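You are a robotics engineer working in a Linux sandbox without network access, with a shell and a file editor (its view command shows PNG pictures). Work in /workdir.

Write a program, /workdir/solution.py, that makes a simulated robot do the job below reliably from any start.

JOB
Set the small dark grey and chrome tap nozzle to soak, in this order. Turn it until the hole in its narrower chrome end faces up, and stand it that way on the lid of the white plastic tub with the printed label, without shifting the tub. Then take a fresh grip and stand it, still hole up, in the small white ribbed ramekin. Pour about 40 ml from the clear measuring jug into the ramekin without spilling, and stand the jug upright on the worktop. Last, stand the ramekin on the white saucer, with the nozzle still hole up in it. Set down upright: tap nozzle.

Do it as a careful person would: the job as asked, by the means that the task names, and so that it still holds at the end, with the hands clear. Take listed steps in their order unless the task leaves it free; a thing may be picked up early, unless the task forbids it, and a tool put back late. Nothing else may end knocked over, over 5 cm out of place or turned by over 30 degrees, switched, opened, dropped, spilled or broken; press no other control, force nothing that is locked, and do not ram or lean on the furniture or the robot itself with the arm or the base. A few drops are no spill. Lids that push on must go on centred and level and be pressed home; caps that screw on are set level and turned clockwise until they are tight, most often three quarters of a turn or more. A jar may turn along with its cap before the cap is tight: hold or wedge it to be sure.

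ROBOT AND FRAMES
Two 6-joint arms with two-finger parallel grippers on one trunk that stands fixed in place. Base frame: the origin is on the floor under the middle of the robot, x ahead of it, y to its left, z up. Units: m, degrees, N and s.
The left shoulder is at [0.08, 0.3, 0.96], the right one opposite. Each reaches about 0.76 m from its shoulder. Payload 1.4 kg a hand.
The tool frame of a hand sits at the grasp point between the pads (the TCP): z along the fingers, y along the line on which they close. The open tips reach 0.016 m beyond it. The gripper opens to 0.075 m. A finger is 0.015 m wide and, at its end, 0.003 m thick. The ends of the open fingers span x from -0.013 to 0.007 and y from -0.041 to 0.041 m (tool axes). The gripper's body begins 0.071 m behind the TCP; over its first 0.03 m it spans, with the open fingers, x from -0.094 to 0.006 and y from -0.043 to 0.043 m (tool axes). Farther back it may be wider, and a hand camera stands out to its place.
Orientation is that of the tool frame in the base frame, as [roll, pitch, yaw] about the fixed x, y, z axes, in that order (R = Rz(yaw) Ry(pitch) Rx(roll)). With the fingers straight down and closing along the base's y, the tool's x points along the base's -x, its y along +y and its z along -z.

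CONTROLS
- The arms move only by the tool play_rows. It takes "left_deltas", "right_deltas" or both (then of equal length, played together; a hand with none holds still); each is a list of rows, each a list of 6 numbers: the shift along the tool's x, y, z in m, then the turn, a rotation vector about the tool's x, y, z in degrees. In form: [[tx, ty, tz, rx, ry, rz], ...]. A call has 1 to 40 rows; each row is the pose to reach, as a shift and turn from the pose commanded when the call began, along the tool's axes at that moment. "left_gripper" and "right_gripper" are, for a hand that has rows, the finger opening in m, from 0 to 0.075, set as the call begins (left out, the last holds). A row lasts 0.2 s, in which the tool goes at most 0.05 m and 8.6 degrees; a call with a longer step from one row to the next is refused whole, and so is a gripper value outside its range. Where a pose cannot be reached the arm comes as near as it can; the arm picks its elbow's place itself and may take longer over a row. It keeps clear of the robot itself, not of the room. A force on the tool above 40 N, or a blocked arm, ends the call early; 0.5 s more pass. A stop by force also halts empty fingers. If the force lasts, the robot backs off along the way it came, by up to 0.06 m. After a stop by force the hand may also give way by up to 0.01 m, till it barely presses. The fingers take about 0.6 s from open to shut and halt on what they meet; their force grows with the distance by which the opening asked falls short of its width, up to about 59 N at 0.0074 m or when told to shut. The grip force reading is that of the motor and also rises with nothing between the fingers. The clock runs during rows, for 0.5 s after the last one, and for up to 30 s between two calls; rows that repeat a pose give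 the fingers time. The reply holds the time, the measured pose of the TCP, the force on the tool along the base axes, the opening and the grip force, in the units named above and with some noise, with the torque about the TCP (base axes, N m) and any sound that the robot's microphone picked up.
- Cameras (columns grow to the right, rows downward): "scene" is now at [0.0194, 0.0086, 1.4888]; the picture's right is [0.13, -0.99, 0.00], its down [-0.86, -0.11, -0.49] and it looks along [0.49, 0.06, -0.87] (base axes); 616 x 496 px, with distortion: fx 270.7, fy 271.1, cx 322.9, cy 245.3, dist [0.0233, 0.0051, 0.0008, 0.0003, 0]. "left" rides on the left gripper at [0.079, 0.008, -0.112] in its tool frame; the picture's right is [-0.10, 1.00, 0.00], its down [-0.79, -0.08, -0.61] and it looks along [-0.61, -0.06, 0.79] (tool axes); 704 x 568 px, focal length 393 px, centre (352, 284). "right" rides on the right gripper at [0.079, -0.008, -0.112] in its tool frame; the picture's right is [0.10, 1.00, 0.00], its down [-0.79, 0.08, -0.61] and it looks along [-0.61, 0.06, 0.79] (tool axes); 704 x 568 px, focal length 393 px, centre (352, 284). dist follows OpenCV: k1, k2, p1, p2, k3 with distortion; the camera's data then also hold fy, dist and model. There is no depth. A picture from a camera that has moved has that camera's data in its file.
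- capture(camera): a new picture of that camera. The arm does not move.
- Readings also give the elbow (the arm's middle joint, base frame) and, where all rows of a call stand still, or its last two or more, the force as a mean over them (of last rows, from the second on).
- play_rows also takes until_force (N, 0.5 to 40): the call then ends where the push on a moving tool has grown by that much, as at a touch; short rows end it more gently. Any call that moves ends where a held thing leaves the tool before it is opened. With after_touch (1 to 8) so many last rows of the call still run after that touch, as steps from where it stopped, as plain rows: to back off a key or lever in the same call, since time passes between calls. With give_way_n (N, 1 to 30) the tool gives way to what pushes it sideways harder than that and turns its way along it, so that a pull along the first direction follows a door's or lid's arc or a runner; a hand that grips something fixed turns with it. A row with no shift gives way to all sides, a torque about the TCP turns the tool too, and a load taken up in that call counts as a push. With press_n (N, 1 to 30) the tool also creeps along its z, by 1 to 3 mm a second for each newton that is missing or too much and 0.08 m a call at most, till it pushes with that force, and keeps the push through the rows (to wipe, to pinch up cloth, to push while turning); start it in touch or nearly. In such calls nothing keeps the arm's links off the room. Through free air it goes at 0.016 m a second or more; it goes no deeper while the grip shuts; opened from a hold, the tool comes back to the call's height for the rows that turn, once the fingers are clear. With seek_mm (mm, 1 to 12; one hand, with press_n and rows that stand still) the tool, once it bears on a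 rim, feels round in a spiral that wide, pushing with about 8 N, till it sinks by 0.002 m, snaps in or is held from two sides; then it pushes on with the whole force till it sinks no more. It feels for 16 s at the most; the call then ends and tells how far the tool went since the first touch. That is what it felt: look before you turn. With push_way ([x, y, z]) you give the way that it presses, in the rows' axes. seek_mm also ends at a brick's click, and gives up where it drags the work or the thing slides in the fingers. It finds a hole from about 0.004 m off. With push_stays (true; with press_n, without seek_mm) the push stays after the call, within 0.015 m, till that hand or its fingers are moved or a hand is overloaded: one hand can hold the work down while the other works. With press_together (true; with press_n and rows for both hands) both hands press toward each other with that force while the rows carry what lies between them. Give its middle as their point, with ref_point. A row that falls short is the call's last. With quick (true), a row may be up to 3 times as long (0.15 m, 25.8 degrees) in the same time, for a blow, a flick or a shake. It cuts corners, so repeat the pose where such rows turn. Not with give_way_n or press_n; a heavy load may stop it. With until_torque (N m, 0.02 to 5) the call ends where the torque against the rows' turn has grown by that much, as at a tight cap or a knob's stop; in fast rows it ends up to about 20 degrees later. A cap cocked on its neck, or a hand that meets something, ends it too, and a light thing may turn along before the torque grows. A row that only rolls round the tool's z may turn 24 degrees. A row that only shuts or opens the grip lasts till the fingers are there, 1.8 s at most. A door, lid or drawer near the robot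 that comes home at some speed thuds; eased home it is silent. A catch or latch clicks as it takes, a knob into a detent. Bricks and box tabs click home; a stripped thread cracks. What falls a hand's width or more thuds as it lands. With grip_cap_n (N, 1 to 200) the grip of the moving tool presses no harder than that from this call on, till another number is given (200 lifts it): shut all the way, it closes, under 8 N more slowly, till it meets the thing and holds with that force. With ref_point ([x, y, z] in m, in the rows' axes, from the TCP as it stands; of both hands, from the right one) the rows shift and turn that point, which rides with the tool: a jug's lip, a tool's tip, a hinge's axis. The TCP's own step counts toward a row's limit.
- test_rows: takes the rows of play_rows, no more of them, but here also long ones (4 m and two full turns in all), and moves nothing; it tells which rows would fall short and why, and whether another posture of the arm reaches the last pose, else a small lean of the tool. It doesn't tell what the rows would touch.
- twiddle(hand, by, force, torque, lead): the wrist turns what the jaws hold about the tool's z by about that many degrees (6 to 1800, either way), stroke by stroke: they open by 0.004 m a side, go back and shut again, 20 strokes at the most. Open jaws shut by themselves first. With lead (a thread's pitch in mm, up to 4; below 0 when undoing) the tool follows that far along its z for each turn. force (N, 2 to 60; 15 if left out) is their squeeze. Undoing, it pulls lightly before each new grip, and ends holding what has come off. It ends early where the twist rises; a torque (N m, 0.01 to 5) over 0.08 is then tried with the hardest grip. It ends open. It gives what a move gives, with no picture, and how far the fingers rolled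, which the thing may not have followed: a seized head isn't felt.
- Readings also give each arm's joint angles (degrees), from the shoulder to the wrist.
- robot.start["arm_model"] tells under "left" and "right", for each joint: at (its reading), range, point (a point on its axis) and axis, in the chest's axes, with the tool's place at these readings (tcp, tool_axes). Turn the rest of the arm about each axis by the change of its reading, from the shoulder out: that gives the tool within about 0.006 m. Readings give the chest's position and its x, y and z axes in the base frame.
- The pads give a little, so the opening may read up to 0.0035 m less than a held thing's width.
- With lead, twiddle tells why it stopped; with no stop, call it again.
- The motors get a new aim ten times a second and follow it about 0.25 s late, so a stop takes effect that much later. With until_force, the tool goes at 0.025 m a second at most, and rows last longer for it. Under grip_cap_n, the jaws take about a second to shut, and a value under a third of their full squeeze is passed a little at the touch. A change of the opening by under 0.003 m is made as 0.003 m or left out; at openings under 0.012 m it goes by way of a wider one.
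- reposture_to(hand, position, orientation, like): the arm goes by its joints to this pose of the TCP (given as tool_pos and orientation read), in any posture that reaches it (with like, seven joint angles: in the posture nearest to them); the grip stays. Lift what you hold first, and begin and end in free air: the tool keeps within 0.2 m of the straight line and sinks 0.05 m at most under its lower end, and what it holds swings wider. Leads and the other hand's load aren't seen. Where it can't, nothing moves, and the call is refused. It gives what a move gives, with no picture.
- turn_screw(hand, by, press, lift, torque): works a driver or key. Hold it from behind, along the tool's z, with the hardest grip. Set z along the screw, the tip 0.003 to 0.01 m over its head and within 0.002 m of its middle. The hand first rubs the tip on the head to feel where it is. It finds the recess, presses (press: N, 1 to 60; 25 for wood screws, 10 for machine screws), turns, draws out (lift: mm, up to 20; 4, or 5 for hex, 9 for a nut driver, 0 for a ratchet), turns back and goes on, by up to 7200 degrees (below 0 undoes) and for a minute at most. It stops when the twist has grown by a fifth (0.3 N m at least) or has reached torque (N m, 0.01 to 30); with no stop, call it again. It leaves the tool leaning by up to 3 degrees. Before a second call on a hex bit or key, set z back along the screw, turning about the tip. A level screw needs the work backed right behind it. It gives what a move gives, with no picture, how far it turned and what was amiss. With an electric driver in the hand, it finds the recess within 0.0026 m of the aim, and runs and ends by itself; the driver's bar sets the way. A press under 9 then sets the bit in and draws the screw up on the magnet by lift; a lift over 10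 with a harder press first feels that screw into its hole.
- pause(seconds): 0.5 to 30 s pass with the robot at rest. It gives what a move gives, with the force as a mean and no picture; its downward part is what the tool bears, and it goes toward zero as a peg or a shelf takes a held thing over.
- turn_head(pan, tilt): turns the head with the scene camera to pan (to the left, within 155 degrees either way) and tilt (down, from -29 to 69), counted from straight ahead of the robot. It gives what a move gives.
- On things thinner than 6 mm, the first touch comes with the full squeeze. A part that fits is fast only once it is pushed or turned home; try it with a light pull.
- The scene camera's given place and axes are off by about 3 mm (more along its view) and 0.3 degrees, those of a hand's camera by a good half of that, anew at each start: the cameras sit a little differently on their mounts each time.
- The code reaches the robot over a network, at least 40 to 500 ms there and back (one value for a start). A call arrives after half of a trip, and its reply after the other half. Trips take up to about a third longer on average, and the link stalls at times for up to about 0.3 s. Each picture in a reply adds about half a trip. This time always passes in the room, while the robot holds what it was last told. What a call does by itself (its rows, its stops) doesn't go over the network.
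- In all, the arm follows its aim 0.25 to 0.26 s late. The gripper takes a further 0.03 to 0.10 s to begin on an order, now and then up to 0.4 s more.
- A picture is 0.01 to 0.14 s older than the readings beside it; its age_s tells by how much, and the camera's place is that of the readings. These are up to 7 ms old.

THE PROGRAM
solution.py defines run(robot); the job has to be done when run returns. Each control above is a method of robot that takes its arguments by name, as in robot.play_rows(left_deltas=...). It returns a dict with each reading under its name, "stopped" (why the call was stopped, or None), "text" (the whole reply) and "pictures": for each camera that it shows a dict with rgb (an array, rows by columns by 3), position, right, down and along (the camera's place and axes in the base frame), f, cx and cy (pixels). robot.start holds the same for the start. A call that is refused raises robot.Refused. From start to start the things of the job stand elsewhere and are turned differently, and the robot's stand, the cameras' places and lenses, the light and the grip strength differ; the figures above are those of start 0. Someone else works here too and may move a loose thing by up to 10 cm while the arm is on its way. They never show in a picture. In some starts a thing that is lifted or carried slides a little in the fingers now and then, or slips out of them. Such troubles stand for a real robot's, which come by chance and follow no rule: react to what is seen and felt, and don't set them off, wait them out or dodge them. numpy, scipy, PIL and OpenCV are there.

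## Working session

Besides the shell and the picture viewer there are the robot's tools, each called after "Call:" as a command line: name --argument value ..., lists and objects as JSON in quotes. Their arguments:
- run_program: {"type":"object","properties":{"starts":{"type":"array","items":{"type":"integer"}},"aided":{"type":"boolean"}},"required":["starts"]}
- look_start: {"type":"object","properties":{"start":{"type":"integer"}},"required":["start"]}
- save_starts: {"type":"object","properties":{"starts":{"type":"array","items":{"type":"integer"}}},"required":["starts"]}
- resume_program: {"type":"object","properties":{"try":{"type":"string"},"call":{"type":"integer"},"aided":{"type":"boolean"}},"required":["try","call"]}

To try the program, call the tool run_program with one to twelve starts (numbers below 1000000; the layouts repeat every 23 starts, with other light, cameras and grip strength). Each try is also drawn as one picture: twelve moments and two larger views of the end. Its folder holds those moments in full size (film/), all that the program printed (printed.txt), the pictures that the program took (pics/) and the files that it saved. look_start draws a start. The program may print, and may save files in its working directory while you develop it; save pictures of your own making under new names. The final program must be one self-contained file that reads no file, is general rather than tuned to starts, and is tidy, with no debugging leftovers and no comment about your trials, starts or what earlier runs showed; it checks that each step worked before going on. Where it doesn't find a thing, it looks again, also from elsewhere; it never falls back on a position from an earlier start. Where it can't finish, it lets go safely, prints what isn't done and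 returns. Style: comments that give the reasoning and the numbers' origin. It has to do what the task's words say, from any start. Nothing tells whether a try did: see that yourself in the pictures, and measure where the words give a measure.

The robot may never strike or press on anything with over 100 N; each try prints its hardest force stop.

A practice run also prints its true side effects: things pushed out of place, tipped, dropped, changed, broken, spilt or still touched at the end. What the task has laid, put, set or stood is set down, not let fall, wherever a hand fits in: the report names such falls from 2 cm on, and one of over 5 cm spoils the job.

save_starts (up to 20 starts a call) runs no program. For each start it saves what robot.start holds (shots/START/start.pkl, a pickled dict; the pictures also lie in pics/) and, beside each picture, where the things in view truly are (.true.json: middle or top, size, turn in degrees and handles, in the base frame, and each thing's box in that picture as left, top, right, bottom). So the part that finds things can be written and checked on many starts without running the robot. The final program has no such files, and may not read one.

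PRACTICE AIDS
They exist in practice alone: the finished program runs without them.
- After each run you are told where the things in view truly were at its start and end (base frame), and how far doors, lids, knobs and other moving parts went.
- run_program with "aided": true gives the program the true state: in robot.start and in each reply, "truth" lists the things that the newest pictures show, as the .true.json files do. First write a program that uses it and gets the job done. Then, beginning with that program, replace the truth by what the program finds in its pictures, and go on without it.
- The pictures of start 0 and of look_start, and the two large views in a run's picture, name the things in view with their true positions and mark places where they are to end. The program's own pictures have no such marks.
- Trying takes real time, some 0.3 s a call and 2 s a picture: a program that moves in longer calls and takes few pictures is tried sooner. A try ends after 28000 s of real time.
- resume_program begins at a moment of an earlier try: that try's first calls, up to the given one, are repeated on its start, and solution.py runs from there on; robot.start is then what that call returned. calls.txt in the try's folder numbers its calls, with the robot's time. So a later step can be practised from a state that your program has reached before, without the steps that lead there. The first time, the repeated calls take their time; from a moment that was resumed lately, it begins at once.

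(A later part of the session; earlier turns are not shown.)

View /workdir/v/end48.png

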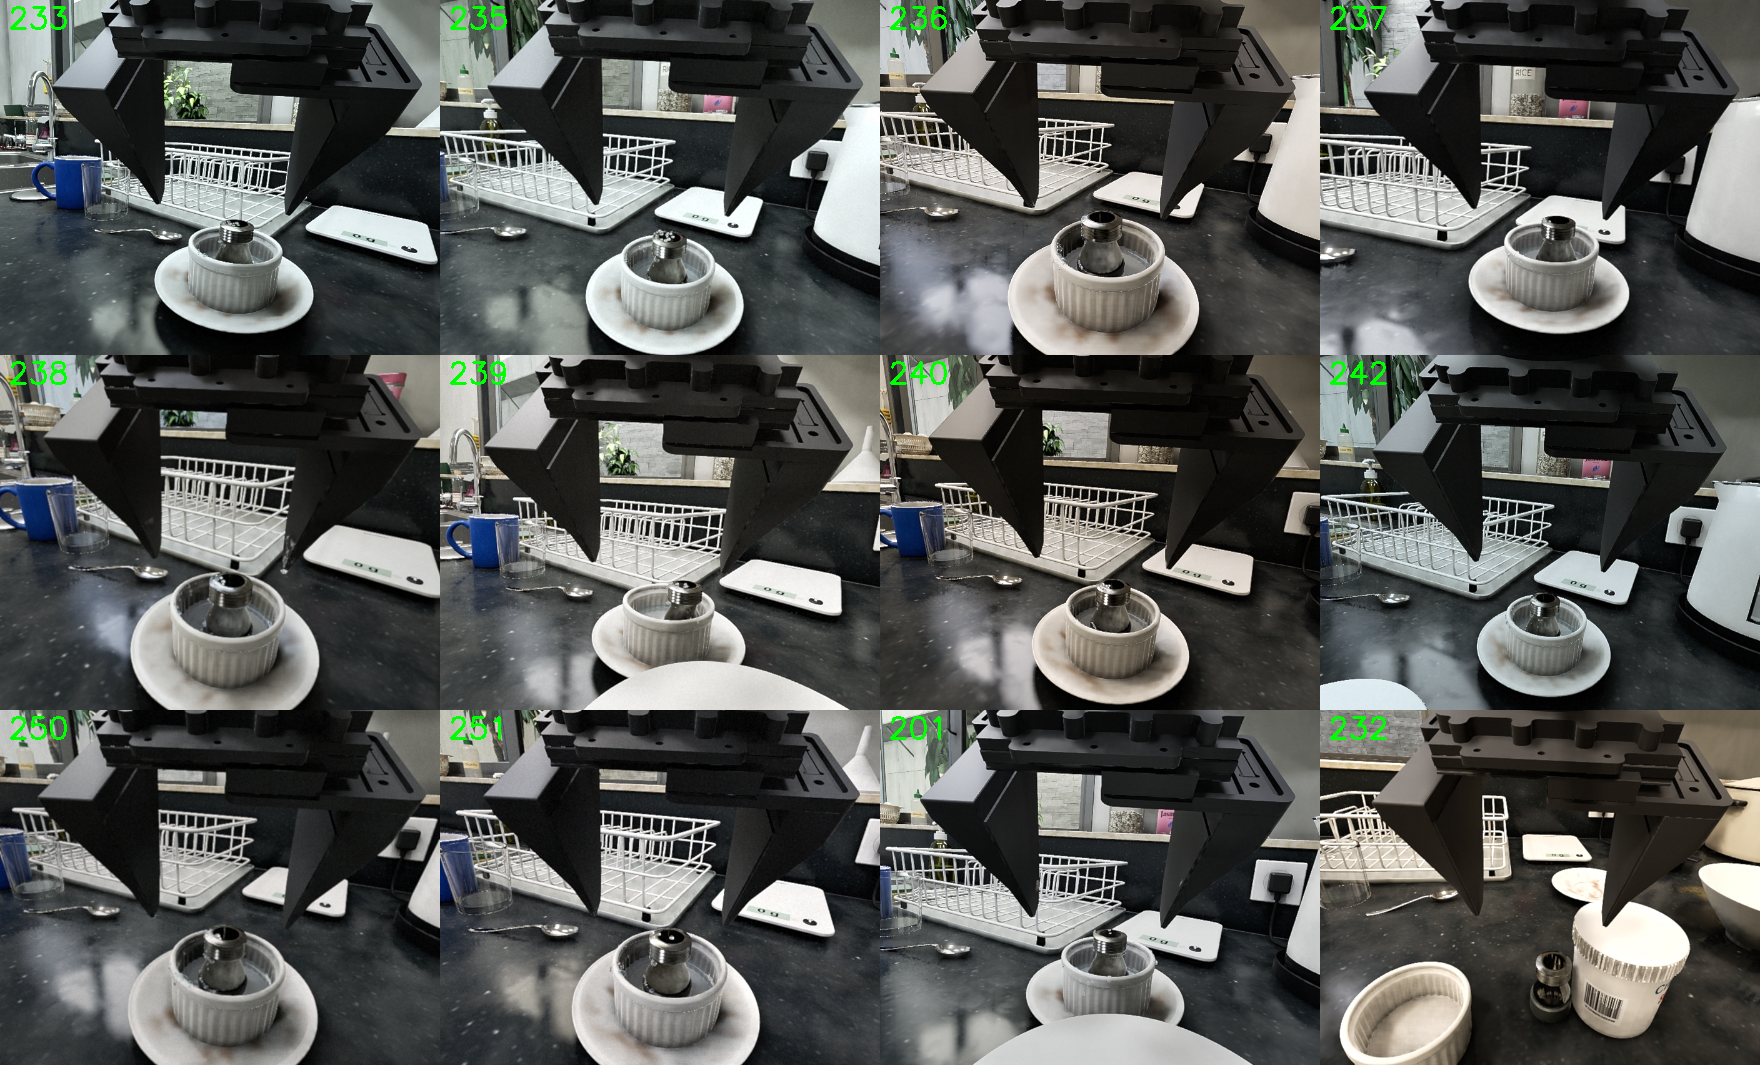

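View /workdir/runs/048_start232/film.png

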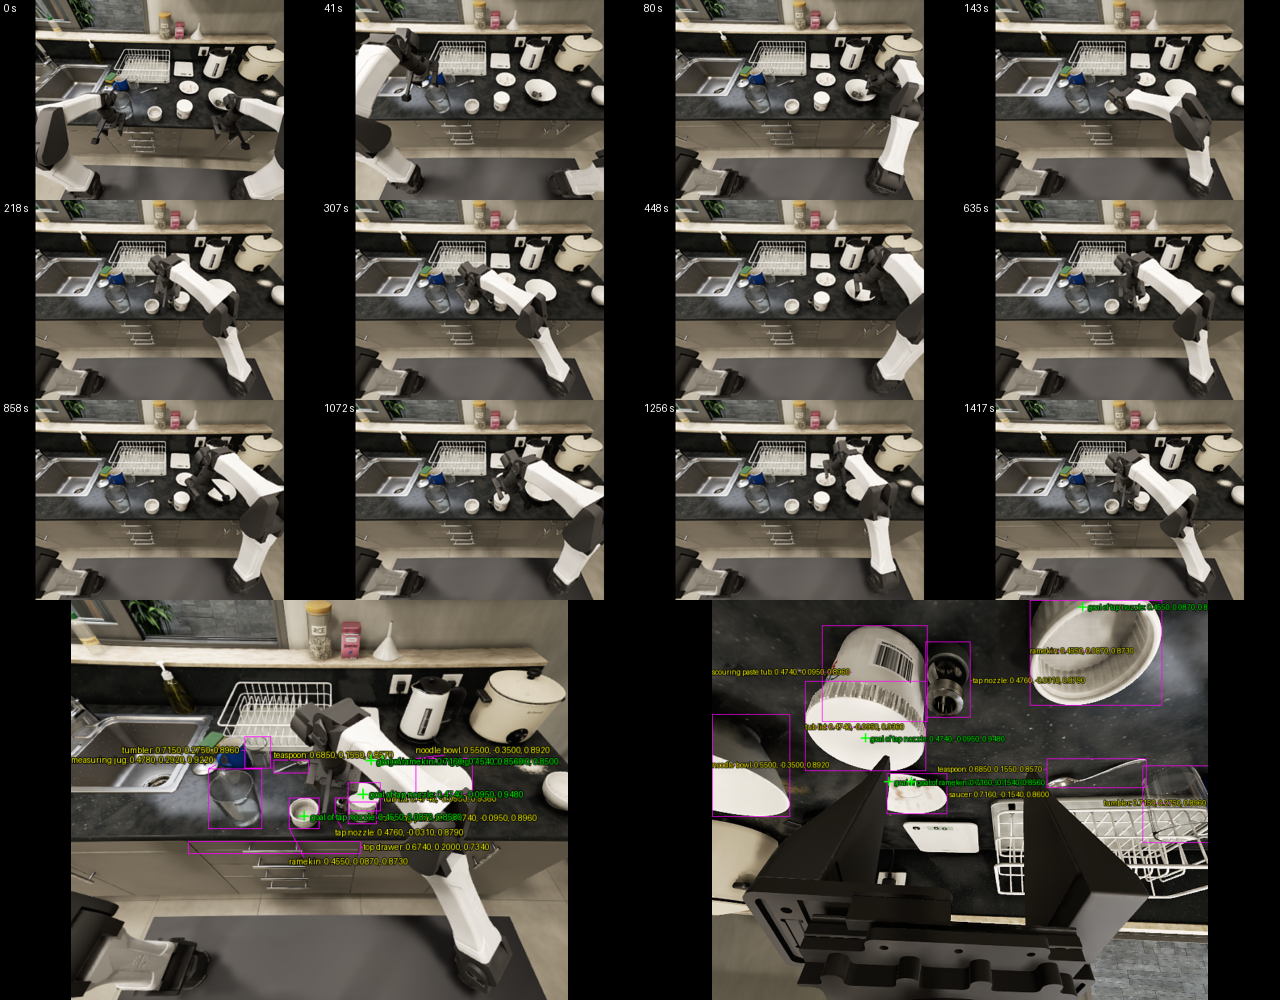

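View /workdir/runs/048_start201/film.png

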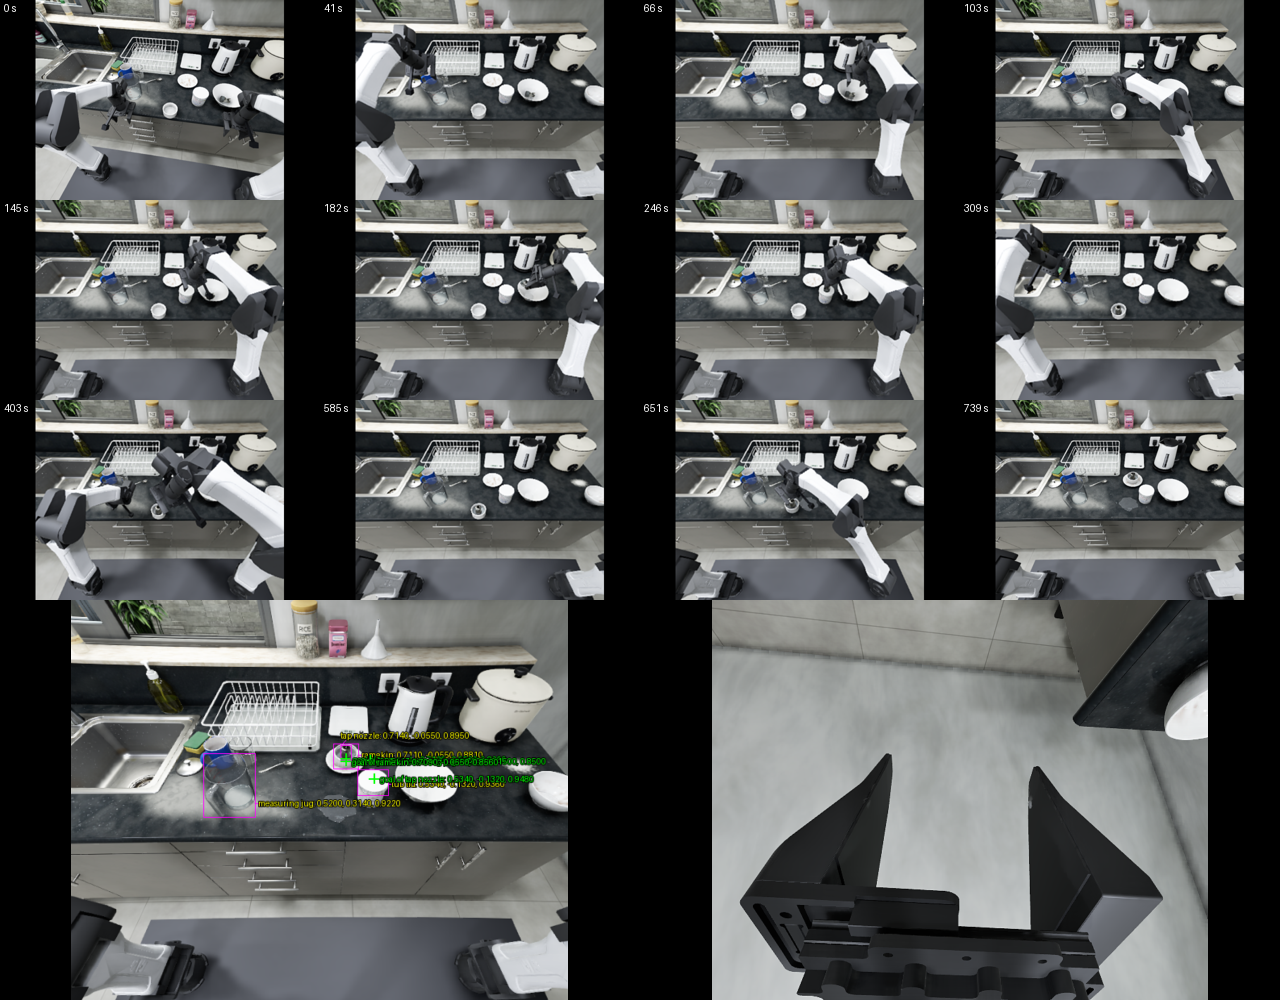

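```bash
cd /workdir; cmp solution.py runs/048_start251/solution.py && echo "identical to the file that ran"; grep -n "^import\|^from" solution.py; grep -n -i "debug\|truth\|pickle\|open(\|imwrite\|\.load(.*pkl" solution.py; grep -n -i "#.*\(trial\|start [0-9]\|earlier run\|practice\)" solution.py; grep -n "print(" solution.py; tail -60 solution.py
```

```text
identical to the file that ran
11:from collections import namedtuple
12:from copy import copy
14:import cv2
15:import numpy as np
16:from numpy.lib.stride_tricks import sliding_window_view
17:from scipy.ndimage import gaussian_filter1d, maximum_filter1d, minimum_filter
18:from scipy.spatial.transform import Rotation
2248:                print(f"Trouble in letting go: {trouble}.")
2261:                print(f"Trouble ({text}): {trouble}.")
2264:            print("Not done: " + "; ".join(text for text, _ in STEPS[number:]) + ".")
2266:    print(f"Done: the nozzle soaks hole up in the ramekin on the saucer, in about {rig.world.water:.0f} ml.")
    rig.check_hold(hand, rig.view(hand), np.zeros(3), enough=SEEN)  # the well is only 2 mm wider than the foot
    rig.set_down(hand, shift(seat(world, "saucer")) @ place, seat(world, "saucer")[2])


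def check_result(rig):
    """Look the finished job over with the hands clear."""
    world = rig.world
    rig.park("left")
    keep_nozzle_up(rig)
    if np.linalg.norm(world.where("ramekin") - seat(world, "saucer")) > 0.02:
        stand_ramekin(rig)
        raise Trouble("the ramekin had to be stood on the saucer again")
    rig.park("right")


# ---------------------------------------------------------------- the job

STEPS = [
    ("find the things", prepare),
    ("stand the nozzle hole up on the tub's lid", lambda rig: stand_nozzle(rig, "tub")),
    ("stand the nozzle in the ramekin", lambda rig: stand_nozzle(rig, "ramekin")),
    ("pour 40 ml into the ramekin and stand the jug up", fill_ramekin),
    ("stand the ramekin on the saucer", stand_ramekin),
    ("check the result", check_result),
]
TRIES = 8  # for each step: enough for a slip and a moved thing, and for setting both right
FAULTS = Trouble, ValueError, LookupError, cv2.error  # a picture that shows too little can leave a fit without points


def let_go(rig):
    """After trouble, set down whatever is held and take the hands off things."""
    for hand in SIDE:
        for _ in range(3):
            try:
                if hand in rig.held:
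                    glance(rig)
                    put_back(rig, hand)
                elif not rig.parked(hand):
                    rig.withdraw(hand)
                break
            except (*FAULTS, rig.robot.Refused) as trouble:
                print(f"Trouble in letting go: {trouble}.")


def run(robot):
    rig = Rig(robot)
    for number, (text, step) in enumerate(STEPS):
        for _ in range(TRIES):
            try:
                if rig.held:
                    raise Trouble("a hand is still full")
                step(rig)
                break
            except (*FAULTS, robot.Refused) as trouble:
                print(f"Trouble ({text}): {trouble}.")
                let_go(rig)
        else:
            print("Not done: " + "; ".join(text for text, _ in STEPS[number:]) + ".")
            return
    print(f"Done: the nozzle soaks hole up in the ramekin on the saucer, in about {rig.world.water:.0f} ml.")
```

View /workdir/runs/048_start239/film.png

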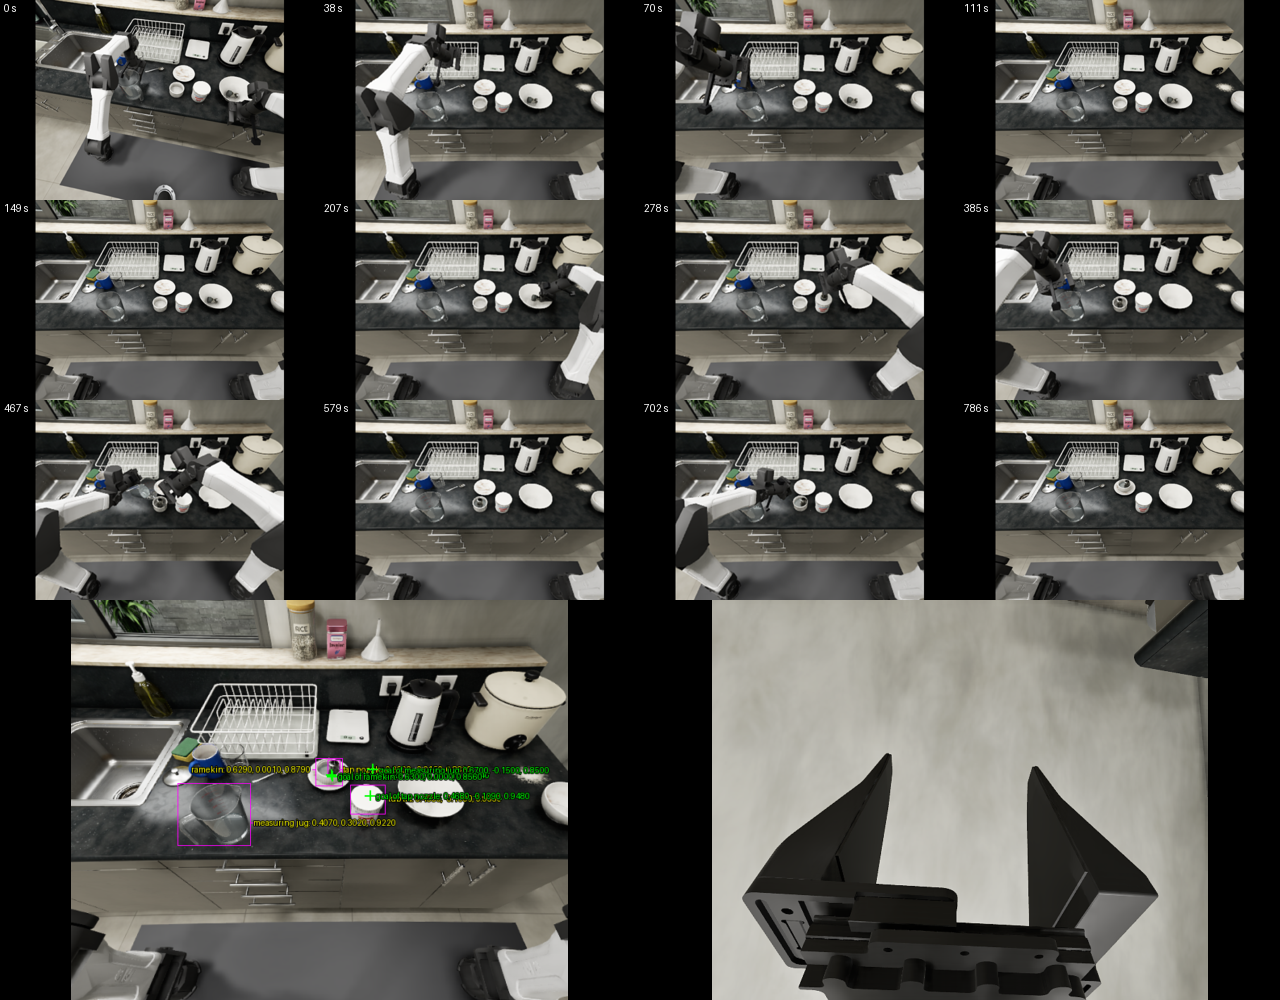

